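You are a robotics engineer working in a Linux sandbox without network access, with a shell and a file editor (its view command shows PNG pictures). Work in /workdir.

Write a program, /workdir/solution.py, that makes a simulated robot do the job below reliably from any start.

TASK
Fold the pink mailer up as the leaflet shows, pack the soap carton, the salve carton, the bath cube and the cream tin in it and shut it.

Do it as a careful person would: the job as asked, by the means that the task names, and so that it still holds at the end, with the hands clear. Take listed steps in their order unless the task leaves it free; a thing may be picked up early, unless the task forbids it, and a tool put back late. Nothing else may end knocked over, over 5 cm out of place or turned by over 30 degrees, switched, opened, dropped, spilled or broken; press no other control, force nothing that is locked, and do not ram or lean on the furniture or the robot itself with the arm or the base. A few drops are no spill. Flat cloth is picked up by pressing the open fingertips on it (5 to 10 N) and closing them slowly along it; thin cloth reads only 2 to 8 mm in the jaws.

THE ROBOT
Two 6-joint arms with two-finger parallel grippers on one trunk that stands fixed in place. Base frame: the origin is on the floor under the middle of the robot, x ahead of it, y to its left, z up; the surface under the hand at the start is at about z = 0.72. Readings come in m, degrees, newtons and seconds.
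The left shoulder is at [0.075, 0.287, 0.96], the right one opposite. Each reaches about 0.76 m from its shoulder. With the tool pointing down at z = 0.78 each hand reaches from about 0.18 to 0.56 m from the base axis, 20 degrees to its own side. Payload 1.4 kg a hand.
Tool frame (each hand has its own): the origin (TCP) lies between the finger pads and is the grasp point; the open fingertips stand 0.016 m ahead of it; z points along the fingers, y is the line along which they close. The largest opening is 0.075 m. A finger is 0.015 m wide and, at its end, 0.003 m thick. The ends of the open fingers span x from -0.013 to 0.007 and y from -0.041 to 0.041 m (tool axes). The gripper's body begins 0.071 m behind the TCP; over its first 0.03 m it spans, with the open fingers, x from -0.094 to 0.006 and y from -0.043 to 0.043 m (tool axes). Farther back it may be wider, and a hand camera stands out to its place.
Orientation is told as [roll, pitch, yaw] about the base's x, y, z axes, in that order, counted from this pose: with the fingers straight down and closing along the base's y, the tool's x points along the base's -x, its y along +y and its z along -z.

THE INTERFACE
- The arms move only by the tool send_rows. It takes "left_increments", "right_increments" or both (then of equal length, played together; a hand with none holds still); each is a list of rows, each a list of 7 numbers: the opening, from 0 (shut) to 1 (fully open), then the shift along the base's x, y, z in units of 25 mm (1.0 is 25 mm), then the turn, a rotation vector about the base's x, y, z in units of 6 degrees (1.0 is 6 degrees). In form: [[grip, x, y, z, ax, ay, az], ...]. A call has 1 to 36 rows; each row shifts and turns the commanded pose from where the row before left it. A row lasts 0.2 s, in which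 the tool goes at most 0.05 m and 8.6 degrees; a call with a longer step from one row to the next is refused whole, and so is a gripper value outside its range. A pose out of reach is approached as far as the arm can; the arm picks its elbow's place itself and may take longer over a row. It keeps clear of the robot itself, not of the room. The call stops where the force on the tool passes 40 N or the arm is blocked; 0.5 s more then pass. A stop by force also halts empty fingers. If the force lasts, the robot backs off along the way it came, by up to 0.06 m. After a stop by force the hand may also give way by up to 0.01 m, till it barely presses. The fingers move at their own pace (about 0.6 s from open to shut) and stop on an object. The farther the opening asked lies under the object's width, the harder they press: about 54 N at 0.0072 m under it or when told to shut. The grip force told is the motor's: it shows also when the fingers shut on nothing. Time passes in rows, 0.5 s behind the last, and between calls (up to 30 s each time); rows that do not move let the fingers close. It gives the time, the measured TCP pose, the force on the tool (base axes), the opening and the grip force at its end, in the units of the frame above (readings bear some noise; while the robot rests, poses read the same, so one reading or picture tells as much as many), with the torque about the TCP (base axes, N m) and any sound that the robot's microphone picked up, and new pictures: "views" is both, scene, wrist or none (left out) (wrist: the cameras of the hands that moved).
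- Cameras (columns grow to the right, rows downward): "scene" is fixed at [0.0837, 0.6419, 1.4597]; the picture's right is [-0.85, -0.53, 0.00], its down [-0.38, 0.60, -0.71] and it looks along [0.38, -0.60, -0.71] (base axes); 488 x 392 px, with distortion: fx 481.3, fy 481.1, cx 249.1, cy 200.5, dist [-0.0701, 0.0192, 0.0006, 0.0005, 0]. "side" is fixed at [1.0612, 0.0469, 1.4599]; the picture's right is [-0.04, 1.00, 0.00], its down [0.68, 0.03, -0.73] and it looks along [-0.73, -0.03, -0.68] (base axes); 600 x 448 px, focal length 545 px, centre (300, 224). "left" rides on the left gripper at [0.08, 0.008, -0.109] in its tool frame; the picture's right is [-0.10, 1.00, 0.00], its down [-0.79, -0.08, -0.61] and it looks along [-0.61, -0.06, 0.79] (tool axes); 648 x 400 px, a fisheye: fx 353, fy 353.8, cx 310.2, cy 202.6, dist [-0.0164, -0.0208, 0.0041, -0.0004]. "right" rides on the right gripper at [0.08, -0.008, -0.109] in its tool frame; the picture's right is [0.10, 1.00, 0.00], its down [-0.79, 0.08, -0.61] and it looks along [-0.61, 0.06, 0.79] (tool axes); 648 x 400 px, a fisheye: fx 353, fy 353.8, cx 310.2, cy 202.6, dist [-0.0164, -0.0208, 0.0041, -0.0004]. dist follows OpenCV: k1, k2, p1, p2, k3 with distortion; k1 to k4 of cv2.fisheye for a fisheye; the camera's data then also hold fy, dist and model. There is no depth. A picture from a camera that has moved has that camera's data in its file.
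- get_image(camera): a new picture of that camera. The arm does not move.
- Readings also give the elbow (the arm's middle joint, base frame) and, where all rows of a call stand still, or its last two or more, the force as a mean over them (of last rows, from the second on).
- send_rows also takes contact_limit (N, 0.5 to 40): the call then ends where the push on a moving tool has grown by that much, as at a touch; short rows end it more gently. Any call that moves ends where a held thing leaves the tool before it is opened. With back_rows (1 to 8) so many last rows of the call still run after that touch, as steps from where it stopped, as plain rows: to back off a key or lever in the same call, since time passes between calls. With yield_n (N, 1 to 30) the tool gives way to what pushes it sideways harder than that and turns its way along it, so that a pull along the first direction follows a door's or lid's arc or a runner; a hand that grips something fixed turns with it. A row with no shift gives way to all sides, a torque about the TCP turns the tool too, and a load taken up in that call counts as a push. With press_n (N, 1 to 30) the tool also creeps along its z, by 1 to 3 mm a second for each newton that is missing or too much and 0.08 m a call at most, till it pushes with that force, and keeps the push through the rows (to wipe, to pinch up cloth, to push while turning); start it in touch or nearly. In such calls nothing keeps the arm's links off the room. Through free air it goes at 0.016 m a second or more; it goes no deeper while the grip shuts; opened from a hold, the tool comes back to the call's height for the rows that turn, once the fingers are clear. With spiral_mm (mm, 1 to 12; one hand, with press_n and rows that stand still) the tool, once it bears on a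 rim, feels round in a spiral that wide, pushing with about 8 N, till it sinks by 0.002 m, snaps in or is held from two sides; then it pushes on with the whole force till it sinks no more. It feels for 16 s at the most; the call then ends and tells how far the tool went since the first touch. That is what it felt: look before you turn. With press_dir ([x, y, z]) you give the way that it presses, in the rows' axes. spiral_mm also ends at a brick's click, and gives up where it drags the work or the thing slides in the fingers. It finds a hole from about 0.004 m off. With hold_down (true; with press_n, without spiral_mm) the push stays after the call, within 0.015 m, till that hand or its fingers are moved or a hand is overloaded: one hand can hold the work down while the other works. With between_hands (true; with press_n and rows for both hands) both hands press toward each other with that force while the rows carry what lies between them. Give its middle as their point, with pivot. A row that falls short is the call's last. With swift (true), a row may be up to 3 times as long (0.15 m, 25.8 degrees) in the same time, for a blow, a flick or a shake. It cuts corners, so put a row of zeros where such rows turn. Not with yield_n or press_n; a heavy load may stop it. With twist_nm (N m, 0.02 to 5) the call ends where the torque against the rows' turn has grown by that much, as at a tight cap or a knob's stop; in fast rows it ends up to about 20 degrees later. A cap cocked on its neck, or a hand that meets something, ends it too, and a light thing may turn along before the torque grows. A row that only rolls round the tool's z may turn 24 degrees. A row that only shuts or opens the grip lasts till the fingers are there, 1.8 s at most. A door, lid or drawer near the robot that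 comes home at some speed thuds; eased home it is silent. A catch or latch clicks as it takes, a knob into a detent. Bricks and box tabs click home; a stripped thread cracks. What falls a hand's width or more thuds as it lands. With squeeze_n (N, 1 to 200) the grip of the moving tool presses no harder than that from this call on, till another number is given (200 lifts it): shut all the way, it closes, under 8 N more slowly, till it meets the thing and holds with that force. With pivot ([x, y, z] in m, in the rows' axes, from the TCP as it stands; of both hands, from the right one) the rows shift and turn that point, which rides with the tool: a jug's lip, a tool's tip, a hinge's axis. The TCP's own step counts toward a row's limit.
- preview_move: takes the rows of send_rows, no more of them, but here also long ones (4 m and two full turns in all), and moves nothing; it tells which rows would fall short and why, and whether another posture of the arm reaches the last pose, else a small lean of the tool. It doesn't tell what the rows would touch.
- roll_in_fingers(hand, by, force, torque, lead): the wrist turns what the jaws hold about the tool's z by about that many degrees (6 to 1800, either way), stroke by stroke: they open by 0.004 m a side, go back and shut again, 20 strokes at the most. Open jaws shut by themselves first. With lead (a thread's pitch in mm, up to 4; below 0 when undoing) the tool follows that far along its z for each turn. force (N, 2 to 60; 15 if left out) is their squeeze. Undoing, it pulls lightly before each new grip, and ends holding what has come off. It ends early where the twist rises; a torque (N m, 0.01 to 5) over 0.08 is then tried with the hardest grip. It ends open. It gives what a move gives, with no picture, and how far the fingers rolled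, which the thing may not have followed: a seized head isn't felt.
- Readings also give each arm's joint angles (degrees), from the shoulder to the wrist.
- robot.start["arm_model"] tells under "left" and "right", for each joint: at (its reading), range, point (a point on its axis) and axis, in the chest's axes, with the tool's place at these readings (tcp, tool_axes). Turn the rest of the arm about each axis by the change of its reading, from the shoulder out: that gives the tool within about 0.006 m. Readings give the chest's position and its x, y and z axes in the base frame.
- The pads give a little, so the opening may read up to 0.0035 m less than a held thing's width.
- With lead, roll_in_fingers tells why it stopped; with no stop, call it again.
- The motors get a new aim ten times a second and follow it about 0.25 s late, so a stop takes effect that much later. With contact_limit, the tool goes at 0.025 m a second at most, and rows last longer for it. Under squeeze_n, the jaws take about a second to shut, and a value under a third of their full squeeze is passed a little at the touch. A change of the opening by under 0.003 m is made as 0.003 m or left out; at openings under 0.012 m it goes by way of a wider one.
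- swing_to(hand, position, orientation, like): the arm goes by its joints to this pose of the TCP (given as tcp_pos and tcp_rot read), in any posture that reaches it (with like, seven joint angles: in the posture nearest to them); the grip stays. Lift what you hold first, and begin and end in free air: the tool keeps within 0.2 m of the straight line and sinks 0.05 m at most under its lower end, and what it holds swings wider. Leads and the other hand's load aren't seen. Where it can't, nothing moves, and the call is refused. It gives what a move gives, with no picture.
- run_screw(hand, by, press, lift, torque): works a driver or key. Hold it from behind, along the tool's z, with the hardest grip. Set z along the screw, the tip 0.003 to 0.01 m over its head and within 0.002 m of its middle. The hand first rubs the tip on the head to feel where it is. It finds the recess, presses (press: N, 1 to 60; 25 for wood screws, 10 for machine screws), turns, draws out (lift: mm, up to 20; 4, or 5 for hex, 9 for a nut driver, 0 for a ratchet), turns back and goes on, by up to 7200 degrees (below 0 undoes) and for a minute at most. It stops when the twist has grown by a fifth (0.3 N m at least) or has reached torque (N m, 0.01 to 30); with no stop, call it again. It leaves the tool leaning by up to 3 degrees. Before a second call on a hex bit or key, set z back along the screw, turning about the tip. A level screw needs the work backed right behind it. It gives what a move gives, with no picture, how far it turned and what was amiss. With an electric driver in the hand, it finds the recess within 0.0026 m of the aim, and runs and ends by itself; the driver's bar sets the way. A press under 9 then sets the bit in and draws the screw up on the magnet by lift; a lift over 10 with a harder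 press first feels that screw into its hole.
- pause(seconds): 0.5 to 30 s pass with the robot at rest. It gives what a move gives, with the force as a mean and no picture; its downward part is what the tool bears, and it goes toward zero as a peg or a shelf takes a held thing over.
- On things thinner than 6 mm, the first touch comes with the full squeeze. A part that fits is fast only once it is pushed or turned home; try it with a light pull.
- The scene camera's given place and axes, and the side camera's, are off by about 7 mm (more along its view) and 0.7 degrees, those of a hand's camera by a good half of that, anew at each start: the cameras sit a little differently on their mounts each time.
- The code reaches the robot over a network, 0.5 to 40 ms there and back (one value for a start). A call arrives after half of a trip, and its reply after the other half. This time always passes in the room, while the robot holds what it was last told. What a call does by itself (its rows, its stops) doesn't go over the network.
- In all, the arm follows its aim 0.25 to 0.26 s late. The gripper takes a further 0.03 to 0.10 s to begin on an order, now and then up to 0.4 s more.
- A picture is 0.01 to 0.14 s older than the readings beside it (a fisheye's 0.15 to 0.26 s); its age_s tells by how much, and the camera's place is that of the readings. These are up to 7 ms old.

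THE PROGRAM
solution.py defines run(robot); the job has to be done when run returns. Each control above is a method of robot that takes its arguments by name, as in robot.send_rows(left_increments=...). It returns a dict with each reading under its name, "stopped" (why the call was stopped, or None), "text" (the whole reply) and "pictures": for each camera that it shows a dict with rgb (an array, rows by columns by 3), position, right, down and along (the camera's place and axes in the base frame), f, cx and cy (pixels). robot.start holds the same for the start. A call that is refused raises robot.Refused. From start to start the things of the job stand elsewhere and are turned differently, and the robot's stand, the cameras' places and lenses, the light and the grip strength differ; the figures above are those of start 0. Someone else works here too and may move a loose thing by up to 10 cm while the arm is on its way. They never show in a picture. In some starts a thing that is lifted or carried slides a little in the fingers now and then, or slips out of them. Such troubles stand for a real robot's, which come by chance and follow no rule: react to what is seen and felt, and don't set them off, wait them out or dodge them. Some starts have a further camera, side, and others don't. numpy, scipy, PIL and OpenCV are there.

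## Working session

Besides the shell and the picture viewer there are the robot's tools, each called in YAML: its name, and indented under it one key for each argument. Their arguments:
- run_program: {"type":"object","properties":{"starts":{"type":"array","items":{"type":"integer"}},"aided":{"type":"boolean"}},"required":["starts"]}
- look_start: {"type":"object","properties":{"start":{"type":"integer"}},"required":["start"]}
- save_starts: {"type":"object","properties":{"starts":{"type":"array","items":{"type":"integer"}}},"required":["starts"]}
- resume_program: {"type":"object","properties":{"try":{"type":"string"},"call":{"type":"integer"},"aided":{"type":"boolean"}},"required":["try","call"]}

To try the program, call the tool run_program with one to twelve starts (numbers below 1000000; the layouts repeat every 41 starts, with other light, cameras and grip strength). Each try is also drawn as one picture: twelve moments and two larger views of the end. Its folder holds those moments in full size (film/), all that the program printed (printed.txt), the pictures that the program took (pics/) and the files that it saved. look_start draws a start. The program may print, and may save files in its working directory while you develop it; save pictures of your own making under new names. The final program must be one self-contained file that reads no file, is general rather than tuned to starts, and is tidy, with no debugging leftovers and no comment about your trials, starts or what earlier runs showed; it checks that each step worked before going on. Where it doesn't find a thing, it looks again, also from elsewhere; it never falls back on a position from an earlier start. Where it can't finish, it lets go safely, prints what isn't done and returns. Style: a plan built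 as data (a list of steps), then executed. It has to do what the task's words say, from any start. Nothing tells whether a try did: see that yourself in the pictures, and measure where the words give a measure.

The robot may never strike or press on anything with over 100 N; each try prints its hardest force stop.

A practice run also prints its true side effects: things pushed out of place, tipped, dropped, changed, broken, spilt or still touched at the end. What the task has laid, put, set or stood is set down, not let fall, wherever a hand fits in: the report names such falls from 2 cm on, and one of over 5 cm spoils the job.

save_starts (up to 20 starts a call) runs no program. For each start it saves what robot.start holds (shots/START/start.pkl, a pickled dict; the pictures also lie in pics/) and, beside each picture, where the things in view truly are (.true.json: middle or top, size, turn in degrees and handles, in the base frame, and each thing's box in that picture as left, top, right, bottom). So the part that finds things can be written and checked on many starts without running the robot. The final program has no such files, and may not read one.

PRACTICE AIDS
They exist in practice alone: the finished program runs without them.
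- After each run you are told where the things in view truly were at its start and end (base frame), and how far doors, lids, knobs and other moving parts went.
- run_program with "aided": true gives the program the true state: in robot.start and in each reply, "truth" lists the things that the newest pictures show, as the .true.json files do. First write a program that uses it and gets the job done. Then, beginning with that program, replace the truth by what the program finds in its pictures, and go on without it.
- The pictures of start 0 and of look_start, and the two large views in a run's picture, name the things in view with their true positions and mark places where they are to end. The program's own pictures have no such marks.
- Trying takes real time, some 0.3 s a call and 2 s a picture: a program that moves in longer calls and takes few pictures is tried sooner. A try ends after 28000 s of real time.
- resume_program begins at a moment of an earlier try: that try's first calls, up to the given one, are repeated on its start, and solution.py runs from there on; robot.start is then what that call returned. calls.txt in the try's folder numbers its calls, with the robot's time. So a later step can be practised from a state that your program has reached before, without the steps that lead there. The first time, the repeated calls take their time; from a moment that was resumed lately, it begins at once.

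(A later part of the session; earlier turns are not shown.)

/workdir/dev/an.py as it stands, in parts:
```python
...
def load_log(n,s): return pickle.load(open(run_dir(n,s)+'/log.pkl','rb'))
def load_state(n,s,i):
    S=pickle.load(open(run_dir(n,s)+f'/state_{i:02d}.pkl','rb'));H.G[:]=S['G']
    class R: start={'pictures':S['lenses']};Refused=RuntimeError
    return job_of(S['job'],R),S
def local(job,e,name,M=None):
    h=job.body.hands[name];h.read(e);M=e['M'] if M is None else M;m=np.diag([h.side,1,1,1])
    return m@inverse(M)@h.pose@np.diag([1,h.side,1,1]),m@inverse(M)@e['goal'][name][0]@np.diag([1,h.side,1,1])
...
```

run_program:
  starts: [3,5,9,12,13,24,2,18]
  aided: true

```text
start 3: the program ran to its end; ended at 663 s after 345 calls; force stops 0; side effects: none; picture: runs/102_start3/film.png
truly, at the start (base frame, m): pink mailer middle [0.449, 0.122, 0.721], turned -95.0 degrees; soap carton middle [0.391, 0.396, 0.73], turned -108.0 degrees; pink mailer inside top [0.453, 0.121, 0.723], turned -95.0 degrees; salve carton middle [0.347, -0.232, 0.73], turned -91.0 degrees; bath cube middle [0.456, 0.406, 0.731], turned -93.0 degrees; cream tin middle [0.476, -0.248, 0.729], turned -112.0 degrees; pink mailer right front ear middle [0.356, 0.011, 0.721], turned to -0.0 degrees (shut 90.0, open 0.0); pink mailer right inner wall middle [0.431, -0.069, 0.721], turned to 0.0 degrees (shut 90.0, open 0.0); pink mailer right wall top middle [0.434, -0.037, 0.721], turned to 0.0 degrees (shut 90.0, open 0.0); pink mailer right outer wall middle [0.437, -0.005, 0.721], turned to -0.0 degrees (shut 90.0, open 0.0); pink mailer right back ear middle [0.519, -0.004, 0.721], turned to 0.0 degrees (shut 90.0, open 0.0); pink mailer front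 wall middle [0.367, 0.13, 0.721], turned to 0.0 degrees (shut 90.0, open 0.0); pink mailer back wall middle [0.532, 0.114, 0.721], turned to -0.0 degrees (shut 90.0, open 0.0); pink mailer right lid wing middle [0.603, -0.002, 0.721], turned to 0.0 degrees (shut 90.0, open 0.0); pink mailer left front ear middle [0.379, 0.248, 0.721], turned to -0.0 degrees (shut 90.0, open 0.0); pink mailer lid middle [0.613, 0.106, 0.721], turned to -0.0 degrees (shut 90.0, open 0.0)
truly, at the end (base frame, m): pink mailer middle [0.409, -0.009, 0.721], turned -90.0 degrees; soap carton middle [0.367, 0.439, 0.73], turned -107.0 degrees; pink mailer inside top [0.413, -0.009, 0.723], turned -90.0 degrees; salve carton middle [0.351, -0.367, 0.73], turned -121.0 degrees; bath cube middle [0.456, 0.406, 0.731], turned -93.0 degrees; cream tin middle [0.529, -0.336, 0.729], turned -111.0 degrees; pink mailer left lid wing middle [0.509, 0.099, 0.823], turned to 0.1 degrees (shut 90.0, open 0.0); pink mailer right lid wing middle [0.508, -0.118, 0.823], turned to 0.0 degrees (shut 90.0, open 0.0); pink mailer left back ear middle [0.454, 0.09, 0.756], turned to 79.7 degrees (shut 90.0, open 0.0); pink mailer left inner wall middle [0.41, 0.182, 0.728], turned to 13.7 degrees (shut 90.0, open 0.0); pink mailer right inner wall middle [0.408, -0.197, 0.735], turned to 27.7 degrees (shut 90.0, open 0.0); pink mailer left wall top middle [0.41, 0.151, 0.722], turned to -0.4 degrees (shut 90.0, open 0.0); pink mailer left front ear middle [0.375, 0.089, 0.752], turned to 82.4 degrees (shut 90.0, open 0.0); pink mailer left outer wall middle [0.41, 0.118, 0.722], turned to 0.0 degrees (shut 90.0, open 0.0); pink mailer right wall top middle [0.408, -0.169, 0.722], turned to 0.3 degrees (shut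 90.0, open 0.0); pink mailer right back ear middle [0.453, -0.108, 0.756], turned to 80.1 degrees (shut 90.0, open 0.0)
truly, parts that move: pink mailer right front ear turns from 90 (shut) to 0 (open) degrees: -0 at the start, -1.2 to 157.7 on the way, 81 at the end; pink mailer right inner wall turns from 90 (shut) to 0 (open) degrees: 0 at the start, 0 to 59.4 on the way, 27.7 at the end; pink mailer right wall top turns from 90 (shut) to 0 (open) degrees: 0 at the start, -0.4 to 8.1 on the way, 0.3 at the end; pink mailer right outer wall turns from 90 (shut) to 0 (open) degrees: -0 at the start, -0.1 to 0.5 on the way, -0 at the end; pink mailer right back ear turns from 90 (shut) to 0 (open) degrees: 0 at the start, -1.2 to 156.2 on the way, 80.1 at the end; pink mailer front wall turns from 90 (shut) to 0 (open) degrees: 0 at the start, 0 to 139.5 on the way, 84.8 at the end; pink mailer back wall turns from 90 (shut) to 0 (open) degrees: -0 at the start, -0 to 137.7 on the way, 68.5 at the end; pink mailer right lid wing turns from 90 (shut) to 0 (open) degrees: 0 at the start, 0 to 0 on the way, 0 at the end
lift the end of the right side: the right inner is at 124 degrees
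lift the end of the right side: the right inner is at 116 degrees
lift the end of the right side: the right inner is at 110 degrees
STOPPED could not lift the end of the right side
end [5] call 345 t 662 real 1306 cpu 69 pics 166

start 5: the program ran to its end; ended at 876 s after 422 calls; force stops 1, the hardest at 66 N; side effects: none; picture: runs/102_start5/film.png
truly, at the start (base frame, m): pink mailer middle [0.445, 0.012, 0.721], turned -55.0 degrees; soap carton middle [0.414, 0.303, 0.73], turned -86.0 degrees; pink mailer inside top [0.448, 0.014, 0.723], turned -55.0 degrees; salve carton middle [0.397, -0.268, 0.73], turned -78.0 degrees; bath cube middle [0.497, 0.337, 0.731], turned -71.0 degrees; cream tin middle [0.521, -0.277, 0.729], turned -77.0 degrees; pink mailer left wall top middle [0.352, 0.142, 0.721], turned to 0.0 degrees (shut 90.0, open 0.0); pink mailer left inner wall middle [0.334, 0.168, 0.721], turned to 0.0 degrees (shut 90.0, open 0.0); pink mailer left outer wall middle [0.371, 0.116, 0.721], turned to -0.0 degrees (shut 90.0, open 0.0); pink mailer front wall middle [0.377, -0.036, 0.721], turned to 0.0 degrees (shut 90.0, open 0.0); pink mailer left back ear middle [0.443, 0.156, 0.721], turned to 0.0 degrees (shut 90.0, open 0.0); pink mailer left front ear middle [0.31, 0.061, 0.721], turned to -0.0 degrees (shut 90.0, open 0.0); pink mailer right front ear middle [0.447, -0.132, 0.721], turned to -0.0 degrees (shut 90.0, open 0.0); pink mailer left lid wing middle [0.517, 0.195, 0.721], turned to 0.0 degrees (shut 90.0, open 0.0); pink mailer back wall middle [0.513, 0.06, 0.721], turned to -0.0 degrees (shut 90.0, open 0.0); pink mailer right outer wall middle [0.519, -0.092, 0.721], turned to -0.0 degrees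 (shut 90.0, open 0.0)
truly, at the end (base frame, m): pink mailer middle [0.409, -0.086, 0.721], turned -95.0 degrees; soap carton middle [0.409, 0.372, 0.73], turned -56.0 degrees; pink mailer inside top [0.413, -0.086, 0.723], turned -95.0 degrees; salve carton middle [0.4, -0.421, 0.73], turned -78.0 degrees; bath cube middle [0.497, 0.337, 0.731], turned -71.0 degrees; cream tin middle [0.517, -0.357, 0.729], turned -79.0 degrees; pink mailer left lid wing middle [0.493, 0.016, 0.831], turned to 0.1 degrees (shut 90.0, open 0.0); pink mailer left inner wall middle [0.426, 0.105, 0.727], turned to 11.0 degrees (shut 90.0, open 0.0); pink mailer left back ear middle [0.455, 0.012, 0.753], turned to 75.8 degrees (shut 90.0, open 0.0); pink mailer left front ear middle [0.383, 0.015, 0.752], turned to 81.8 degrees (shut 90.0, open 0.0); pink mailer front wall middle [0.351, -0.08, 0.75], turned to 81.9 degrees (shut 90.0, open 0.0); pink mailer left wall top middle [0.424, 0.074, 0.722], turned to -1.1 degrees (shut 90.0, open 0.0); pink mailer tuck flap middle [0.498, -0.094, 0.906], turned to -0.0 degrees (shut 90.0, open 0.0); pink mailer left outer wall middle [0.421, 0.041, 0.722], turned to 0.4 degrees (shut 90.0, open 0.0); pink mailer lid middle [0.484, -0.092, 0.83], turned to -0.4 degrees (shut 90.0, open 0.0); pink mailer right inner wall middle [0.4, -0.192, 0.784], turned to 67.7 degrees (shut 90.0, open 0.0)
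truly, parts that move: pink mailer left wall top turns from 90 (shut) to 0 (open) degrees: 0 at the start, -1.3 to 0.3 on the way, -1.1 at the end; pink mailer left inner wall turns from 90 (shut) to 0 (open) degrees: 0 at the start, 0 to 37.4 on the way, 11 at the end; pink mailer left outer wall turns from 90 (shut) to 0 (open) degrees: -0 at the start, -0.2 to 2.7 on the way, 0.4 at the end; pink mailer front wall turns from 90 (shut) to 0 (open) degrees: 0 at the start, 0 to 139.5 on the way, 81.9 at the end; pink mailer left back ear turns from 90 (shut) to 0 (open) degrees: 0 at the start, -28.4 to 157.6 on the way, 75.8 at the end; pink mailer left front ear turns from 90 (shut) to 0 (open) degrees: -0 at the start, -1.2 to 159.4 on the way, 81.8 at the end; pink mailer right front ear turns from 90 (shut) to 0 (open) degrees: -0 at the start, -33.4 to 161.2 on the way, 82.7 at the end; pink mailer left lid wing turns from 90 (shut) to 0 (open) degrees: 0 at the start, 0 to 0.1 on the way, 0.1 at the end
fold the right side wall: the tabs do not click
fold the right side wall: a move was stopped: stopped in row 7 (right hand): the force on the tool passed its limit at 66 N (the readings are from after the stop); the commanded pose is now the measured one
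fold the right side wall: no clear way for the left hand to [429.  33.  80.]
STOPPED could not fold the right side wall
end [6] call 422 t 876 real 1720 cpu 71 pics 149

start 9: the program ran to its end; ended at 792 s after 394 calls; force stops 0; side effects: none; picture: runs/102_start9/film.png
truly, at the start (base frame, m): pink mailer middle [0.476, 0.05, 0.721], turned -71.0 degrees; soap carton middle [0.402, 0.414, 0.73], turned -78.0 degrees; pink mailer inside top [0.48, 0.052, 0.723], turned -71.0 degrees; salve carton middle [0.422, -0.249, 0.73], turned -111.0 degrees; bath cube middle [0.515, 0.401, 0.731], turned -109.0 degrees; cream tin middle [0.53, -0.235, 0.729], turned -97.0 degrees; pink mailer left front ear middle [0.36, 0.135, 0.721], turned to -0.0 degrees (shut 90.0, open 0.0); pink mailer left inner wall middle [0.412, 0.231, 0.721], turned to 0.0 degrees (shut 90.0, open 0.0); pink mailer left wall top middle [0.423, 0.201, 0.721], turned to 0.0 degrees (shut 90.0, open 0.0); pink mailer left outer wall middle [0.434, 0.17, 0.721], turned to -0.0 degrees (shut 90.0, open 0.0); pink mailer right front ear middle [0.439, -0.089, 0.721], turned to -0.0 degrees (shut 90.0, open 0.0); pink mailer front wall middle [0.398, 0.023, 0.721], turned to 0.0 degrees (shut 90.0, open 0.0); pink mailer left back ear middle [0.514, 0.189, 0.721], turned to 0.0 degrees (shut 90.0, open 0.0); pink mailer right outer wall middle [0.519, -0.07, 0.721], turned to -0.0 degrees (shut 90.0, open 0.0); pink mailer right wall top middle [0.529, -0.101, 0.721], turned to 0.0 degrees (shut 90.0, open 0.0); pink mailer right inner wall middle [0.54, -0.131, 0.721], turned to 0.0 degrees (shut 90.0, open 0.0)
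truly, at the end (base frame, m): pink mailer middle [0.424, 0.031, 0.721], turned -93.0 degrees; soap carton middle [0.402, 0.414, 0.73], turned -78.0 degrees; pink mailer inside top [0.428, 0.031, 0.723], turned -93.0 degrees; salve carton middle [0.538, -0.363, 0.73], turned -110.0 degrees; bath cube middle [0.515, 0.401, 0.731], turned -109.0 degrees; cream tin middle [0.582, -0.203, 0.729], turned -66.0 degrees; pink mailer tuck flap middle [0.515, 0.027, 0.906], turned to -0.0 degrees (shut 90.0, open 0.0); pink mailer left lid wing middle [0.505, 0.136, 0.83], turned to 0.0 degrees (shut 90.0, open 0.0); pink mailer lid middle [0.5, 0.028, 0.83], turned to -0.6 degrees (shut 90.0, open 0.0); pink mailer left back ear middle [0.465, 0.128, 0.753], turned to 79.7 degrees (shut 90.0, open 0.0); pink mailer left front ear middle [0.393, 0.131, 0.753], turned to 81.0 degrees (shut 90.0, open 0.0); pink mailer front wall middle [0.365, 0.034, 0.75], turned to 80.3 degrees (shut 90.0, open 0.0); pink mailer back wall middle [0.483, 0.028, 0.75], turned to 78.9 degrees (shut 90.0, open 0.0); pink mailer left outer wall middle [0.43, 0.158, 0.722], turned to 0.0 degrees (shut 90.0, open 0.0); pink mailer left wall top middle [0.431, 0.191, 0.722], turned to -0.4 degrees (shut 90.0, open 0.0); pink mailer left inner wall middle [0.433, 0.222, 0.728], turned to 13.8 degrees (shut 90.0, open 0.0)
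truly, parts that move: pink mailer left front ear turns from 90 (shut) to 0 (open) degrees: -0 at the start, -1.2 to 157.2 on the way, 81 at the end; pink mailer left inner wall turns from 90 (shut) to 0 (open) degrees: 0 at the start, 0 to 37.8 on the way, 13.8 at the end; pink mailer left wall top turns from 90 (shut) to 0 (open) degrees: 0 at the start, -0.4 to 0.3 on the way, -0.4 at the end; pink mailer left outer wall turns from 90 (shut) to 0 (open) degrees: -0 at the start, -0.1 to 2.2 on the way, 0 at the end; pink mailer right front ear turns from 90 (shut) to 0 (open) degrees: -0 at the start, -34.8 to 159.9 on the way, 82.3 at the end; pink mailer front wall turns from 90 (shut) to 0 (open) degrees: 0 at the start, 0 to 138.8 on the way, 80.3 at the end; pink mailer left back ear turns from 90 (shut) to 0 (open) degrees: 0 at the start, -29 to 155.6 on the way, 79.7 at the end; pink mailer right outer wall turns from 90 (shut) to 0 (open) degrees: -0 at the start, -0.3 to 90.5 on the way, 15.9 at the end
fold the right side wall: the tabs do not click
fold the right side wall: the side wall does not close
fold the right side wall: no clear way for the left hand to [421.  46.  80.]
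STOPPED could not fold the right side wall
end [6] call 394 t 792 real 1513 cpu 66 pics 153

start 12: the program ran to its end; ended at 747 s after 378 calls; force stops 1, the hardest at 41 N; side effects: none; picture: runs/102_start12/film.png
truly, at the start (base frame, m): pink mailer middle [0.452, -0.045, 0.721], turned -134.0 degrees; soap carton middle [0.397, 0.222, 0.73], turned -66.0 degrees; pink mailer inside top [0.455, -0.048, 0.723], turned -134.0 degrees; salve carton middle [0.431, -0.346, 0.73], turned -79.0 degrees; bath cube middle [0.496, 0.255, 0.731], turned -84.0 degrees; cream tin middle [0.515, -0.387, 0.729], turned -104.0 degrees; pink mailer front wall middle [0.392, 0.012, 0.721], turned to 0.0 degrees (shut 90.0, open 0.0); pink mailer right inner wall middle [0.319, -0.184, 0.721], turned to 0.0 degrees (shut 90.0, open 0.0); pink mailer right wall top middle [0.341, -0.161, 0.721], turned to 0.0 degrees (shut 90.0, open 0.0); pink mailer right outer wall middle [0.363, -0.137, 0.721], turned to -0.0 degrees (shut 90.0, open 0.0); pink mailer right back ear middle [0.429, -0.187, 0.721], turned to 0.0 degrees (shut 90.0, open 0.0); pink mailer left front ear middle [0.475, 0.097, 0.721], turned to -0.0 degrees (shut 90.0, open 0.0); pink mailer right front ear middle [0.311, -0.074, 0.721], turned to -0.0 degrees (shut 90.0, open 0.0); pink mailer right lid wing middle [0.496, -0.238, 0.721], turned to 0.0 degrees (shut 90.0, open 0.0); pink mailer left outer wall middle [0.54, 0.047, 0.721], turned to -0.0 degrees (shut 90.0, open 0.0); pink mailer back wall middle [0.512, -0.103, 0.721], turned to -0.0 degrees (shut 90.0, open 0.0)
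truly, at the end (base frame, m): pink mailer middle [0.421, -0.03, 0.721], turned -98.0 degrees; soap carton middle [0.549, 0.349, 0.73], turned -66.0 degrees; pink mailer inside top [0.425, -0.03, 0.723], turned -98.0 degrees; salve carton middle [0.418, -0.377, 0.73], turned -79.0 degrees; bath cube middle [0.622, 0.293, 0.731], turned -53.0 degrees; cream tin middle [0.515, -0.387, 0.729], turned -104.0 degrees; pink mailer left lid wing middle [0.511, 0.067, 0.83], turned to 0.0 degrees (shut 90.0, open 0.0); pink mailer tuck flap middle [0.512, -0.042, 0.906], turned to -0.0 degrees (shut 90.0, open 0.0); pink mailer left back ear middle [0.471, 0.065, 0.753], turned to 76.2 degrees (shut 90.0, open 0.0); pink mailer left front ear middle [0.4, 0.072, 0.752], turned to 82.7 degrees (shut 90.0, open 0.0); pink mailer left inner wall middle [0.447, 0.159, 0.727], turned to 11.1 degrees (shut 90.0, open 0.0); pink mailer lid middle [0.497, -0.04, 0.83], turned to -0.6 degrees (shut 90.0, open 0.0); pink mailer left wall top middle [0.443, 0.128, 0.722], turned to -0.7 degrees (shut 90.0, open 0.0); pink mailer left outer wall middle [0.439, 0.096, 0.722], turned to 0.3 degrees (shut 90.0, open 0.0); pink mailer front wall middle [0.364, -0.022, 0.75], turned to 81.7 degrees (shut 90.0, open 0.0); pink mailer back wall middle [0.48, -0.038, 0.75], turned to 78.8 degrees (shut 90.0, open 0.0)
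truly, parts that move: pink mailer front wall turns from 90 (shut) to 0 (open) degrees: 0 at the start, 0 to 139.2 on the way, 81.7 at the end; pink mailer right inner wall turns from 90 (shut) to 0 (open) degrees: 0 at the start, 0 to 123.4 on the way, 70.2 at the end; pink mailer right wall top turns from 90 (shut) to 0 (open) degrees: 0 at the start, -0.4 to 82 on the way, 45.7 at the end; pink mailer right outer wall turns from 90 (shut) to 0 (open) degrees: -0 at the start, -0.1 to 90.5 on the way, 52.1 at the end; pink mailer right back ear turns from 90 (shut) to 0 (open) degrees: 0 at the start, -29.1 to 158.5 on the way, 81 at the end; pink mailer left front ear turns from 90 (shut) to 0 (open) degrees: -0 at the start, -34.9 to 160.3 on the way, 82.7 at the end; pink mailer right front ear turns from 90 (shut) to 0 (open) degrees: -0 at the start, -1.2 to 158.9 on the way, 82 at the end; pink mailer right lid wing turns from 90 (shut) to 0 (open) degrees: 0 at the start, 0 to 0 on the way, 0 at the end
raise the front wall: the left hand cannot reach [614. 288.  15.]
fold the right side wall: a move was stopped: stopped in row 8 (right hand): the force on the tool passed its limit at 41 N (the readings are from after the stop); the commanded pose is now the measured one
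fold the right side wall: no clear way for the left hand to [429.  50.  80.]
fold the right side wall: no clear way for the left hand to [429.  50.  80.]
STOPPED could not fold the right side wall
end [6] call 378 t 747 real 1425 cpu 74 pics 154

start 13: the program ran to its end; ended at 1044 s after 530 calls; force stops 0; side effects: none; picture: runs/102_start13/film.png
truly, at the start (base frame, m): pink mailer middle [0.468, 0.018, 0.721], turned -120.0 degrees; soap carton middle [0.482, 0.367, 0.73], turned -86.0 degrees; pink mailer inside top [0.471, 0.016, 0.723], turned -120.0 degrees; salve carton middle [0.476, -0.241, 0.73], turned -54.0 degrees; bath cube middle [0.547, 0.392, 0.731], turned -83.0 degrees; cream tin middle [0.554, -0.264, 0.729], turned -85.0 degrees; pink mailer right front ear middle [0.337, -0.043, 0.721], turned to -0.0 degrees (shut 90.0, open 0.0); pink mailer right inner wall middle [0.371, -0.147, 0.721], turned to 0.0 degrees (shut 90.0, open 0.0); pink mailer right wall top middle [0.387, -0.12, 0.721], turned to 0.0 degrees (shut 90.0, open 0.0); pink mailer right outer wall middle [0.403, -0.092, 0.721], turned to -0.0 degrees (shut 90.0, open 0.0); pink mailer front wall middle [0.397, 0.06, 0.721], turned to 0.0 degrees (shut 90.0, open 0.0); pink mailer right back ear middle [0.478, -0.125, 0.721], turned to 0.0 degrees (shut 90.0, open 0.0); pink mailer back wall middle [0.54, -0.024, 0.721], turned to -0.0 degrees (shut 90.0, open 0.0); pink mailer left front ear middle [0.458, 0.162, 0.721], turned to -0.0 degrees (shut 90.0, open 0.0); pink mailer right lid wing middle [0.555, -0.159, 0.721], turned to 0.0 degrees (shut 90.0, open 0.0); pink mailer left outer wall middle [0.533, 0.128, 0.721], turned to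 -0.0 degrees (shut 90.0, open 0.0)
truly, at the end (base frame, m): pink mailer middle [0.441, 0.038, 0.722], turned -101.0 degrees; soap carton middle [0.444, 0.389, 0.73], turned -86.0 degrees; pink mailer inside top [0.445, 0.038, 0.723], turned -101.0 degrees; salve carton middle [0.595, -0.36, 0.73], turned -54.0 degrees; bath cube middle [0.547, 0.392, 0.731], turned -83.0 degrees; cream tin middle [0.519, -0.42, 0.729], turned -81.0 degrees; pink mailer left lid wing middle [0.555, 0.127, 0.824], turned to 0.0 degrees (shut 90.0, open 0.0); pink mailer right inner wall middle [0.414, -0.105, 0.764], turned to 77.2 degrees (shut 90.0, open 0.0); pink mailer tuck flap middle [0.564, 0.015, 0.896], turned to 0.0 degrees (shut 90.0, open 0.0); pink mailer right front ear middle [0.386, -0.052, 0.754], turned to 80.5 degrees (shut 90.0, open 0.0); pink mailer lid middle [0.535, 0.021, 0.824], turned to -0.2 degrees (shut 90.0, open 0.0); pink mailer left front ear middle [0.423, 0.142, 0.754], turned to 81.6 degrees (shut 90.0, open 0.0); pink mailer left back ear middle [0.504, 0.133, 0.755], turned to 64.9 degrees (shut 90.0, open 0.0); pink mailer right outer wall middle [0.418, -0.086, 0.728], turned to 12.7 degrees (shut 90.0, open 0.0); pink mailer right back ear middle [0.465, -0.065, 0.756], turned to 83.3 degrees (shut 90.0, open 0.0); pink mailer right lid wing middle [0.515, -0.086, 0.824], turned to 0.0 degrees (shut 90.0, open 0.0)
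truly, parts that move: pink mailer right front ear turns from 90 (shut) to 0 (open) degrees: -0 at the start, -34.7 to 160.7 on the way, 80.5 at the end; pink mailer right inner wall turns from 90 (shut) to 0 (open) degrees: 0 at the start, 0 to 135 on the way, 77.2 at the end; pink mailer right wall top turns from 90 (shut) to 0 (open) degrees: 0 at the start, -9.8 to 64.3 on the way, 30.2 at the end; pink mailer right outer wall turns from 90 (shut) to 0 (open) degrees: -0 at the start, -0 to 91.4 on the way, 12.7 at the end; pink mailer front wall turns from 90 (shut) to 0 (open) degrees: 0 at the start, 0 to 138.7 on the way, 77.4 at the end; pink mailer right back ear turns from 90 (shut) to 0 (open) degrees: 0 at the start, -1.2 to 158.6 on the way, 83.3 at the end; pink mailer back wall turns from 90 (shut) to 0 (open) degrees: -0 at the start, -0 to 136.9 on the way, 68 at the end; pink mailer left front ear turns from 90 (shut) to 0 (open) degrees: -0 at the start, -1.2 to 158 on the way, 81.6 at the end
fold the right side wall: the tabs do not click
fold the right side wall: the tabs do not click
fold the right side wall: the side wall does not close
STOPPED could not fold the right side wall
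end [6] call 530 t 1044 real 1965 cpu 78 pics 205

start 24: the program ran to its end; ended at 681 s after 346 calls; force stops 0; side effects: none; picture: runs/102_start24/film.png
truly, at the start (base frame, m): pink mailer middle [0.267, 0.03, 0.721], turned -66.0 degrees; soap carton middle [0.255, 0.352, 0.73], turned -65.0 degrees; pink mailer inside top [0.27, 0.032, 0.723], turned -66.0 degrees; salve carton middle [0.257, -0.205, 0.73], turned -112.0 degrees; bath cube middle [0.343, 0.391, 0.731], turned -112.0 degrees; cream tin middle [0.37, -0.261, 0.729], turned -101.0 degrees; pink mailer left lid wing middle [0.372, 0.196, 0.721], turned to 0.0 degrees (shut 90.0, open 0.0); pink mailer left back ear middle [0.292, 0.172, 0.721], turned to 0.0 degrees (shut 90.0, open 0.0); pink mailer lid middle [0.416, 0.098, 0.721], turned to -0.0 degrees (shut 90.0, open 0.0); pink mailer left outer wall middle [0.214, 0.146, 0.721], turned to -0.0 degrees (shut 90.0, open 0.0); pink mailer back wall middle [0.342, 0.064, 0.721], turned to -0.0 degrees (shut 90.0, open 0.0); pink mailer left wall top middle [0.201, 0.176, 0.721], turned to 0.0 degrees (shut 90.0, open 0.0); pink mailer left inner wall middle [0.188, 0.204, 0.721], turned to 0.0 degrees (shut 90.0, open 0.0); pink mailer right front ear middle [0.241, -0.112, 0.721], turned to -0.0 degrees (shut 90.0, open 0.0); pink mailer right outer wall middle [0.319, -0.086, 0.721], turned to -0.0 degrees (shut 90.0, open 0.0); pink mailer tuck flap middle [0.487, 0.13, 0.721], turned to -0.0 degrees (shut 90.0, open 0.0)
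truly, at the end (base frame, m): pink mailer middle [0.438, -0.007, 0.721], turned -76.0 degrees; soap carton middle [0.319, 0.484, 0.73], turned -35.0 degrees; pink mailer inside top [0.442, -0.006, 0.723], turned -76.0 degrees; salve carton middle [0.254, -0.337, 0.73], turned -110.0 degrees; bath cube middle [0.343, 0.391, 0.731], turned -112.0 degrees; cream tin middle [0.342, -0.353, 0.729], turned -102.0 degrees; pink mailer left lid wing middle [0.486, 0.117, 0.83], turned to 0.1 degrees (shut 90.0, open 0.0); pink mailer right inner wall middle [0.469, -0.129, 0.8], turned to 15.8 degrees (shut 90.0, open 0.0); pink mailer right wall top middle [0.471, -0.138, 0.77], turned to 41.4 degrees (shut 90.0, open 0.0); pink mailer left back ear middle [0.45, 0.098, 0.753], turned to 79.9 degrees (shut 90.0, open 0.0); pink mailer right front ear middle [0.428, -0.11, 0.752], turned to 82.4 degrees (shut 90.0, open 0.0); pink mailer right lid wing middle [0.538, -0.093, 0.83], turned to 0.0 degrees (shut 90.0, open 0.0); pink mailer tuck flap middle [0.528, 0.016, 0.906], turned to 0.0 degrees (shut 90.0, open 0.0); pink mailer left inner wall middle [0.392, 0.179, 0.728], turned to 13.7 degrees (shut 90.0, open 0.0); pink mailer right outer wall middle [0.466, -0.12, 0.744], turned to 50.4 degrees (shut 90.0, open 0.0); pink mailer left wall top middle [0.399, 0.148, 0.722], turned to -0.4 degrees (shut 90.0, open 0.0)
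truly, parts that move: pink mailer left lid wing turns from 90 (shut) to 0 (open) degrees: 0 at the start, 0 to 0.1 on the way, 0.1 at the end; pink mailer left back ear turns from 90 (shut) to 0 (open) degrees: 0 at the start, -29.7 to 156.1 on the way, 79.9 at the end; pink mailer lid turns from 90 (shut) to 0 (open) degrees: -0 at the start, -0.8 to -0 on the way, -0.3 at the end; pink mailer left outer wall turns from 90 (shut) to 0 (open) degrees: -0 at the start, -0.1 to 0.6 on the way, 0.1 at the end; pink mailer back wall turns from 90 (shut) to 0 (open) degrees: -0 at the start, -0 to 137.6 on the way, 78.5 at the end; pink mailer left wall top turns from 90 (shut) to 0 (open) degrees: 0 at the start, -0.4 to 0.3 on the way, -0.4 at the end; pink mailer left inner wall turns from 90 (shut) to 0 (open) degrees: 0 at the start, 0 to 37.7 on the way, 13.7 at the end; pink mailer right front ear turns from 90 (shut) to 0 (open) degrees: -0 at the start, -35.3 to 160.6 on the way, 82.4 at the end
fold the right side wall: the side wall does not close
fold the right side wall: the mailer cannot be moved to where it is needed
fold the right side wall: the mailer cannot be moved to where it is needed
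STOPPED could not fold the right side wall
end [6] call 346 t 678 real 1307 cpu 68 pics 159

start 2: the program ran to its end; ended at 731 s after 354 calls; force stops 1, the hardest at 40 N; side effects: none; picture: runs/102_start2/film.png
truly, at the start (base frame, m): pink mailer middle [0.351, -0.02, 0.721], turned -103.0 degrees; soap carton middle [0.295, 0.247, 0.73], turned -81.0 degrees; pink mailer inside top [0.355, -0.02, 0.723], turned -103.0 degrees; salve carton middle [0.32, -0.34, 0.73], turned -90.0 degrees; bath cube middle [0.399, 0.29, 0.731], turned -84.0 degrees; cream tin middle [0.435, -0.328, 0.729], turned -97.0 degrees; pink mailer right back ear middle [0.405, -0.153, 0.721], turned to 0.0 degrees (shut 90.0, open 0.0); pink mailer right outer wall middle [0.323, -0.144, 0.721], turned to -0.0 degrees (shut 90.0, open 0.0); pink mailer right wall top middle [0.316, -0.176, 0.721], turned to 0.0 degrees (shut 90.0, open 0.0); pink mailer right inner wall middle [0.309, -0.207, 0.721], turned to 0.0 degrees (shut 90.0, open 0.0); pink mailer right front ear middle [0.245, -0.117, 0.721], turned to -0.0 degrees (shut 90.0, open 0.0); pink mailer right lid wing middle [0.488, -0.161, 0.721], turned to 0.0 degrees (shut 90.0, open 0.0); pink mailer back wall middle [0.432, -0.038, 0.721], turned to -0.0 degrees (shut 90.0, open 0.0); pink mailer left front ear middle [0.298, 0.114, 0.721], turned to -0.0 degrees (shut 90.0, open 0.0); pink mailer lid middle [0.512, -0.056, 0.721], turned to -0.0 degrees (shut 90.0, open 0.0); pink mailer front wall middle [0.27, -0.001, 0.721], turned to 0.0 degrees (shut 90.0, open 0.0)
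truly, at the end (base frame, m): pink mailer middle [0.439, 0.034, 0.721], turned -88.0 degrees; soap carton middle [0.297, 0.412, 0.73], turned -51.0 degrees; pink mailer inside top [0.443, 0.034, 0.723], turned -88.0 degrees; salve carton middle [0.293, -0.378, 0.73], turned -90.0 degrees; bath cube middle [0.462, 0.414, 0.731], turned -85.0 degrees; cream tin middle [0.425, -0.362, 0.729], turned -96.0 degrees; pink mailer left lid wing middle [0.512, 0.145, 0.83], turned to -1.4 degrees (shut 90.0, open 0.0); pink mailer tuck flap middle [0.532, 0.037, 0.906], turned to -0.0 degrees (shut 90.0, open 0.0); pink mailer lid middle [0.515, 0.037, 0.83], turned to -0.5 degrees (shut 90.0, open 0.0); pink mailer left front ear middle [0.4, 0.13, 0.753], turned to 81.4 degrees (shut 90.0, open 0.0); pink mailer left back ear middle [0.472, 0.135, 0.753], turned to 78.2 degrees (shut 90.0, open 0.0); pink mailer front wall middle [0.38, 0.031, 0.75], turned to 80.8 degrees (shut 90.0, open 0.0); pink mailer back wall middle [0.499, 0.036, 0.75], turned to 78.4 degrees (shut 90.0, open 0.0); pink mailer left outer wall middle [0.434, 0.161, 0.722], turned to 0.1 degrees (shut 90.0, open 0.0); pink mailer left wall top middle [0.432, 0.193, 0.722], turned to -0.4 degrees (shut 90.0, open 0.0); pink mailer left inner wall middle [0.431, 0.224, 0.728], turned to 13.3 degrees (shut 90.0, open 0.0)
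truly, parts that move: pink mailer right back ear turns from 90 (shut) to 0 (open) degrees: 0 at the start, -28.9 to 157.2 on the way, 83.6 at the end; pink mailer right outer wall turns from 90 (shut) to 0 (open) degrees: -0 at the start, -0 to 90.5 on the way, 52.2 at the end; pink mailer right wall top turns from 90 (shut) to 0 (open) degrees: 0 at the start, -0.5 to 67.2 on the way, 35.7 at the end; pink mailer right inner wall turns from 90 (shut) to 0 (open) degrees: 0 at the start, 0 to 120.6 on the way, 69 at the end; pink mailer right front ear turns from 90 (shut) to 0 (open) degrees: -0 at the start, -1.2 to 161.2 on the way, 82.7 at the end; pink mailer right lid wing turns from 90 (shut) to 0 (open) degrees: 0 at the start, -1.4 to 0 on the way, -1.4 at the end; pink mailer back wall turns from 90 (shut) to 0 (open) degrees: -0 at the start, -0 to 137.5 on the way, 78.4 at the end; pink mailer left front ear turns from 90 (shut) to 0 (open) degrees: -0 at the start, -34.6 to 159.7 on the way, 81.4 at the end
fold the right side wall: a move was stopped: stopped in row 8 (right hand): the force on the tool passed its limit at 40 N (the readings are from after the stop); the commanded pose is now the measured one
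fold the right side wall: the side wall does not close
fold the right side wall: no clear way for the left hand to [428.  66.  80.]
STOPPED could not fold the right side wall
end [6] call 354 t 731 real 1390 cpu 68 pics 136

start 18: the program ran to its end; ended at 660 s after 340 calls; force stops 0; side effects: none; picture: runs/102_start18/film.png
truly, at the start (base frame, m): pink mailer middle [0.397, 0.05, 0.721], turned -119.0 degrees; soap carton middle [0.378, 0.358, 0.73], turned -66.0 degrees; pink mailer inside top [0.401, 0.048, 0.723], turned -119.0 degrees; salve carton middle [0.375, -0.199, 0.73], turned -91.0 degrees; bath cube middle [0.452, 0.382, 0.731], turned -86.0 degrees; cream tin middle [0.466, -0.254, 0.729], turned -100.0 degrees; pink mailer left front ear middle [0.382, 0.193, 0.721], turned to -0.0 degrees (shut 90.0, open 0.0); pink mailer front wall middle [0.324, 0.089, 0.721], turned to 0.0 degrees (shut 90.0, open 0.0); pink mailer left outer wall middle [0.458, 0.162, 0.721], turned to -0.0 degrees (shut 90.0, open 0.0); pink mailer right front ear middle [0.269, -0.015, 0.721], turned to -0.0 degrees (shut 90.0, open 0.0); pink mailer right wall top middle [0.321, -0.091, 0.721], turned to 0.0 degrees (shut 90.0, open 0.0); pink mailer right inner wall middle [0.305, -0.119, 0.721], turned to 0.0 degrees (shut 90.0, open 0.0); pink mailer left wall top middle [0.473, 0.19, 0.721], turned to 0.0 degrees (shut 90.0, open 0.0); pink mailer right outer wall middle [0.336, -0.062, 0.721], turned to -0.0 degrees (shut 90.0, open 0.0); pink mailer left inner wall middle [0.489, 0.218, 0.721], turned to 0.0 degrees (shut 90.0, open 0.0); pink mailer right back ear middle [0.412, -0.093, 0.721], turned to 0.0 degrees (shut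 90.0, open 0.0)
truly, at the end (base frame, m): pink mailer middle [0.446, -0.008, 0.721], turned -78.0 degrees; soap carton middle [0.341, 0.398, 0.73], turned -66.0 degrees; pink mailer inside top [0.45, -0.007, 0.723], turned -78.0 degrees; salve carton middle [0.385, -0.393, 0.73], turned -120.0 degrees; bath cube middle [0.452, 0.382, 0.731], turned -86.0 degrees; cream tin middle [0.488, -0.361, 0.729], turned -100.0 degrees; pink mailer left lid wing middle [0.497, 0.114, 0.83], turned to 0.0 degrees (shut 90.0, open 0.0); pink mailer right inner wall middle [0.473, -0.131, 0.8], turned to 15.6 degrees (shut 90.0, open 0.0); pink mailer right lid wing middle [0.543, -0.097, 0.83], turned to 0.1 degrees (shut 90.0, open 0.0); pink mailer right wall top middle [0.475, -0.139, 0.77], turned to 41.6 degrees (shut 90.0, open 0.0); pink mailer left back ear middle [0.461, 0.097, 0.753], turned to 78.8 degrees (shut 90.0, open 0.0); pink mailer right outer wall middle [0.471, -0.122, 0.744], turned to 50.8 degrees (shut 90.0, open 0.0); pink mailer right front ear middle [0.433, -0.111, 0.752], turned to 81.6 degrees (shut 90.0, open 0.0); pink mailer left inner wall middle [0.406, 0.179, 0.728], turned to 13.5 degrees (shut 90.0, open 0.0); pink mailer right back ear middle [0.503, -0.097, 0.753], turned to 79.2 degrees (shut 90.0, open 0.0); pink mailer tuck flap middle [0.535, 0.012, 0.906], turned to -0.0 degrees (shut 90.0, open 0.0)
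truly, parts that move: pink mailer left front ear turns from 90 (shut) to 0 (open) degrees: -0 at the start, -35.5 to 159 on the way, 81.9 at the end; pink mailer front wall turns from 90 (shut) to 0 (open) degrees: 0 at the start, 0 to 139 on the way, 81.6 at the end; pink mailer left outer wall turns from 90 (shut) to 0 (open) degrees: -0 at the start, -0 to 0.9 on the way, 0.1 at the end; pink mailer right front ear turns from 90 (shut) to 0 (open) degrees: -0 at the start, -1.2 to 158.9 on the way, 81.6 at the end; pink mailer right wall top turns from 90 (shut) to 0 (open) degrees: 0 at the start, -0.5 to 74.7 on the way, 41.6 at the end; pink mailer right inner wall turns from 90 (shut) to 0 (open) degrees: 0 at the start, 0 to 36.9 on the way, 15.6 at the end; pink mailer left wall top turns from 90 (shut) to 0 (open) degrees: 0 at the start, -0.5 to 0.3 on the way, -0.5 at the end; pink mailer right outer wall turns from 90 (shut) to 0 (open) degrees: -0 at the start, -0.1 to 90.4 on the way, 50.8 at the end
fold the right side wall: the side wall does not close
fold the right side wall: the mailer cannot be moved to where it is needed
fold the right side wall: the mailer cannot be moved to where it is needed
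STOPPED could not fold the right side wall
end [6] call 340 t 657 real 1269 cpu 73 pics 153
```

```bash
cd /workdir; for s in 5 9 12 13 24 2 18; do echo "== $s"; sed -n '/^\[6\]/,/^fold/p' runs/102_start$s/out.txt | cut -c1-170; done; echo == 3; sed -n '/^\[4\]/,$p' runs/102_start3/out.txt | cut -c1-170 | head -12
```

```text
== 5
[6] call 293 t 582 real 1104: fold the right side wall (right)
  297 look r at [424. -35. -94.] moved [ 1.4  0.3 -0.1] ERR [-0.6 -0.1 -0.3]
  306 look r at [424. -36. -94.] moved [ 0.8 -1.2 -0. ] ERR [-1.5 -1.4 -0.3] Router 42(41) | RFear 89~69
  310 look l at [424. -33. -94.] moved [0.5 2.7 0. ] ERR [-1.   1.3 -0.2]
fold the right side wall: the tabs do not click
== 9
[6] call 290 t 563 real 1056: fold the right side wall (right)
  294 look r at [418. -21. -93.] moved [ 1.8 -0.3  0. ] ERR [-1.4 -1.1 -0.7]
  303 look r at [417. -21. -93.] moved [ 0.2 -0.3  0.1] ERR [-2.2 -1.2 -0.7] Router 41(40) | RFear 88~88
  307 look l at [418. -17. -93.] moved [0.9 3.6 0. ] ERR [-1.2  2.4 -0.6]
fold the right side wall: the tabs do not click
== 12
[6] call 320 t 621 real 1182: fold the right side wall (right)
  324 look r at [425. -21. -93.] moved [ 1.6 -1.7  0.1] ERR [ 0.1 -0.9  0.1]
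  333 look r at [425. -22. -93.] moved [ 0.2 -1.9  0.1] ERR [-0.5 -1.   0.1] Router 41(41) | RFear 89~90
  337 look l at [426. -19. -93.] moved [ 0.8  3.1 -0. ] ERR [0.3 2.1 0.1]
   !! 362 press_tabs:243/stroke_down:234 stopped: stopped in row 8 (right hand): the force on the tool passed its limit at 41 N (the readings are from after the stop); th
   !! 362 press_tabs:243/stroke_down:234 stops so far: 1, the hardest at 41 N
   !! 362 press_tabs:243/stroke_down:234 stopped in row 8 (right hand): the force on the tool passed its limit at 41 N (the readings are from after the stop); the command
fold the right side wall: a move was stopped: stopped in row 8 (right hand): the force on the tool passed its limit at 41 N (the readings are from after the stop); the co
== 13
[6] call 335 t 639 real 1219: fold the right side wall (right)
  339 look r at [425. -26. -93.] moved [ 0.2 -0.7  0.2] ERR [-0.8 -0.2  0.9]
  348 look r at [425. -27. -93.] moved [ 0.2 -1.1  0.1] ERR [-0.7 -0.9  0.9] Router 42(42) | RFear 89~88
  352 look l at [426. -25. -93.] moved [ 0.8  1.7 -0.1] ERR [0.  0.7 0.8]
fold the right side wall: the tabs do not click
== 24
[6] call 297 t 586 real 1121: fold the right side wall (right)
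  301 look r at [410. -31. -92.] moved [ 0.1  0.8 -0. ] ERR [-0.3 -1.8 -0.7]
  310 look r at [411. -32. -92.] moved [ 1.3 -0.2  0.2] ERR [ 0.9 -1.3 -0.5] Router 41(40) | RFear 88~78
  314 look l at [412. -29. -92.] moved [1.1 2.5 0.1] ERR [ 2.   1.1 -0.4]
fold the right side wall: the side wall does not close
== 2
[6] call 277 t 561 real 1054: fold the right side wall (right)
  281 look r at [429.  -7. -91.] moved [ 0.1 -0.6  0. ] ERR [-0.5 -1.4 -0. ]
  290 look r at [430.  -7. -90.] moved [ 0.9 -0.3  0.3] ERR [ 0.3 -1.3  0.2] Router 45(41) | RFear 89~87
  294 look l at [431.  -6. -90.] moved [0.8 1.  0. ] ERR [ 1.1 -0.4  0.2]
   !! 316 fold_side:274/press_tabs:250 stopped: stopped in row 8 (right hand): the force on the tool passed its limit at 40 N (the readings are from after the stop); the 
   !! 316 fold_side:274/press_tabs:250 stops so far: 1, the hardest at 40 N
   !! 316 fold_side:274/press_tabs:250 stopped in row 8 (right hand): the force on the tool passed its limit at 40 N (the readings are from after the stop); the commanded
fold the right side wall: a move was stopped: stopped in row 8 (right hand): the force on the tool passed its limit at 40 N (the readings are from after the stop); the co
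== 18
[6] call 291 t 565 real 1080: fold the right side wall (right)
  295 look r at [418. -22. -93.] moved [ 1.9 -1.5  0. ] ERR [-0.6 -1.  -0. ]
  304 look r at [418. -23. -92.] moved [ 0.3 -1.4  0.1] ERR [-1.2 -1.7  0. ] Router 41(41) | RFear 88~93 back 68~69
  308 look l at [419. -20. -92.] moved [1.1 2.7 0. ] ERR [-0.1  1.   0. ]
fold the right side wall: the side wall does not close
== 3
[4] call 273 t 541 real 1047: lift the end of the left side (left)
  277 look l at [421.  -7. -92.] moved [ 2.1  0.7 -0. ] ERR [1.4 0.1 0.6]
  288 look lr at [418.  -6. -92.] moved [-1.2  0.6 -0.1] ERR [0.1 0.4 0.5] Linner 13(14)
[5] call 288 t 572 real 1111: lift the end of the right side (right)
  292 look r at [420.  -7. -91.] moved [ 1.1 -0.6  0.3] ERR [ 1.1 -0.2  0.7]
  303 look lr at [418.  -6. -92.] moved [-0.6  1.  -0.2] ERR [0.  0.1 0.5] Rinner 124(13)
lift the end of the right side: the right inner is at 124 degrees
  307 look lr at [418.  -6. -92.] moved [-0.1 -0.2 -0. ] ERR [-0.1 -0.1  0.5] Rinner 123(13)
  311 look r at [419.  -5. -92.] moved [0.8 0.8 0.1] ERR [0.8 0.8 0.6]
  322 look lr at [415.  -4. -91.] moved [-3.9  1.6  0.7] ERR [ 0.4 -0.   0.2] Rinner 116(21)
lift the end of the right side: the right inner is at 116 degrees
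  326 look lr at [415.  -4. -91.] moved [-0. -0. -0.] ERR [ 0.4 -0.1  0.2] Rinner 116(21)
```

```bash
cd /workdir/dev; cat > /tmp/t.py <<'E'
from an import *
def tr(n,s,a,b):
    job,S=load_state(n,s,6);print('==',n,s)
    for e in load_log(n,s):
        if a<=e['n']<=b and e['call']=='send_rows' and 'right_increments' in e['args']:
            p,g=local(job,e,'right')
            w=e['where'].split('/')[-1]
            if w.startswith(('crease','roll','stroke','press')): print(e['n'],w,p[:3,3],(p-g)[:3,3],'w %.1f'%(e['right_grip_width']*1000),'N %.0f'%e['right_grasp_force'],np.round(e['right_contact_force']))
tr(102,5,310,330);tr(102,24,314,330);tr(102,13,352,372)
E
python3 - < /tmp/t.py 2>&1 | cut -c1-130
```

```text
== 102 5
315 crease_top:209 [ 90.4 -10.   57.1] [-3.8 -1.9 -2.5] w 38.0 N 0 [ 1. -3.  5.]
316 crease_top:211 [93.  -9.9 58.6] [ 0.8  2.7 -3.8] w 19.1 N 3 [ 1. -3.  6.]
317 crease_top:212 [ 94.4 -16.9  44.6] [ 2.1 -4.3 -3.9] w 20.5 N 10 [-2. -7. 26.]
318 crease_top:213 [92.2 -9.7 53.5] [0.  2.9 4. ] w 20.5 N 10 [ 1. -4.  4.]
319 roll_in:218 [ 90.1 -13.6   6.3] [ 4.1 -2.6 -4.7] w 40.3 N 1 [-0.  0.  2.]
320 roll_in:220 [ 97.5 -14.    6. ] [ 2.5 -3.  -5. ] w 8.9 N 57 [-0.  1.  0.]
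321 stroke_down:232 [ 98.8 -13.9  23. ] [-1.9 -2.4 -5.2] w 18.2 N 2 [-1. -1.  1.]
322 stroke_down:233 [100.8 -13.   23.2] [ 0.1 -1.5 -5. ] w 15.2 N 13 [-3. -2.  1.]
323 stroke_down:234 [ 99.5 -18.4  18.3] [ 1.2 -7.  -3.3] w 15.8 N 16 [-0. -3. 25.]
324 stroke_down:235 [ 99.7 -13.7  22.3] [ 1.4 -2.3 -1.3] w 15.5 N 16 [-1. -2.  0.]
325 stroke_down:232 [ 98.3 -11.9  24.9] [-2.5 -0.4 -3.3] w 20.1 N 1 [-2. -1. -0.]
326 stroke_down:233 [ 99.9 -12.3  25.3] [-0.8 -0.8 -2.9] w 14.9 N 22 [-2. -4.  3.]
327 stroke_down:234 [101.5 -19.9  16.9] [ 3.2 -8.5 -4.8] w 15.2 N 23 [ 1. -2. 28.]
328 stroke_down:235 [ 99.4 -12.3  25.5] [ 1.1 -0.9  1.9] w 14.9 N 21 [-4. -6.  2.]
329 press_tabs:245 [ 90.8 -11.6  71.5] [-1.2 -0.6 -2.5] w 0.0 N 44 [-1. -2.  1.]
330 press_tabs:246 [ 87.2 -37.6  32.9] [ -4.8 -26.6 -30.1] w 0.0 N 44 [ 4.  4. 12.]
== 102 24
319 crease_top:209 [ 92.2 -13.2  58.3] [-2.  -5.2 -1.4] w 38.2 N 0 [ 0. -4.  5.]
320 crease_top:211 [ 91.9 -13.9  61.9] [-0.3 -1.3 -0.6] w 19.2 N 1 [ 2. -1.  6.]
321 crease_top:212 [ 98.5 -20.3  46. ] [ 6.3 -7.7 -2.4] w 19.9 N 7 [ -1. -10.  28.]
322 crease_top:213 [ 96.6 -11.9  57. ] [4.3 0.7 7.5] w 19.0 N 0 [-2. -8.  6.]
323 roll_in:218 [101.1  17.6  57.6] [15.1 28.6 46.6] w 41.8 N 0 [-13. -10.  34.]
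324 roll_in:220 [73.7 51.3 62.1] [-21.3  62.3  51.1] w 0.0 N 42 [ 1. -3. 13.]
== 102 13
357 crease_top:209 [ 91.2 -10.7  58.6] [-3.  -2.7 -1. ] w 38.2 N 0 [-1. -3.  6.]
358 crease_top:211 [ 93.4 -11.2  59.5] [ 1.2  1.5 -3. ] w 19.4 N 2 [ 1. -1.  5.]
359 crease_top:212 [ 93.8 -22.   40.2] [ 1.6 -9.3 -8.2] w 26.2 N 42 [ 0. -1. 24.]
360 crease_top:213 [ 92.6 -15.2  46. ] [ 0.4 -2.6 -3.5] w 25.0 N 49 [2. 1. 3.]
361 roll_in:218 [ 88.8 -14.7   5.8] [ 2.8 -3.7 -5.2] w 40.3 N 0 [-1. -1.  2.]
362 roll_in:220 [ 98.5 -15.    5.9] [ 3.5 -4.  -5.1] w 8.6 N 55 [-1.  0.  1.]
363 stroke_down:232 [ 96.3 -12.6  25.6] [-4.5 -1.  -2.5] w 18.2 N 5 [-1. -2.  1.]
364 stroke_down:233 [ 99.1 -12.9  26.9] [-1.7 -1.4 -1.3] w 13.3 N 11 [-1. -3.  2.]
365 stroke_down:234 [ 98.6 -25.4   5.8] [  0.3 -14.  -15.8] w 16.3 N 18 [ 2. -3. 20.]
366 stroke_down:235 [ 97.4 -18.3  22. ] [-0.9 -6.9 -1.6] w 12.8 N 16 [-2. -4.  1.]
367 stroke_down:232 [ 95.6 -12.   24.7] [-5.1 -0.5 -3.4] w 20.3 N 1 [-1. -1.  0.]
368 stroke_down:233 [ 98.1 -12.4  25.4] [-2.7 -0.9 -2.7] w 14.2 N 21 [-0. -1.  2.]
369 stroke_down:234 [ 98.5 -23.1  12.1] [  0.1 -11.7  -9.6] w 14.7 N 23 [-2. -4. 27.]
370 stroke_down:235 [ 96.5 -14.8  23.7] [-1.8 -3.5  0. ] w 13.8 N 18 [-2. -4.  2.]
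371 press_tabs:245 [91.1 -9.8 73.1] [-0.9  1.2 -0.9] w 0.0 N 41 [-2. -1.  1.]
372 press_tabs:246 [ 84.5 -39.7  33.2] [ -7.5 -28.7 -29.8] w 0.0 N 41 [ 5.  4. 12.]
```

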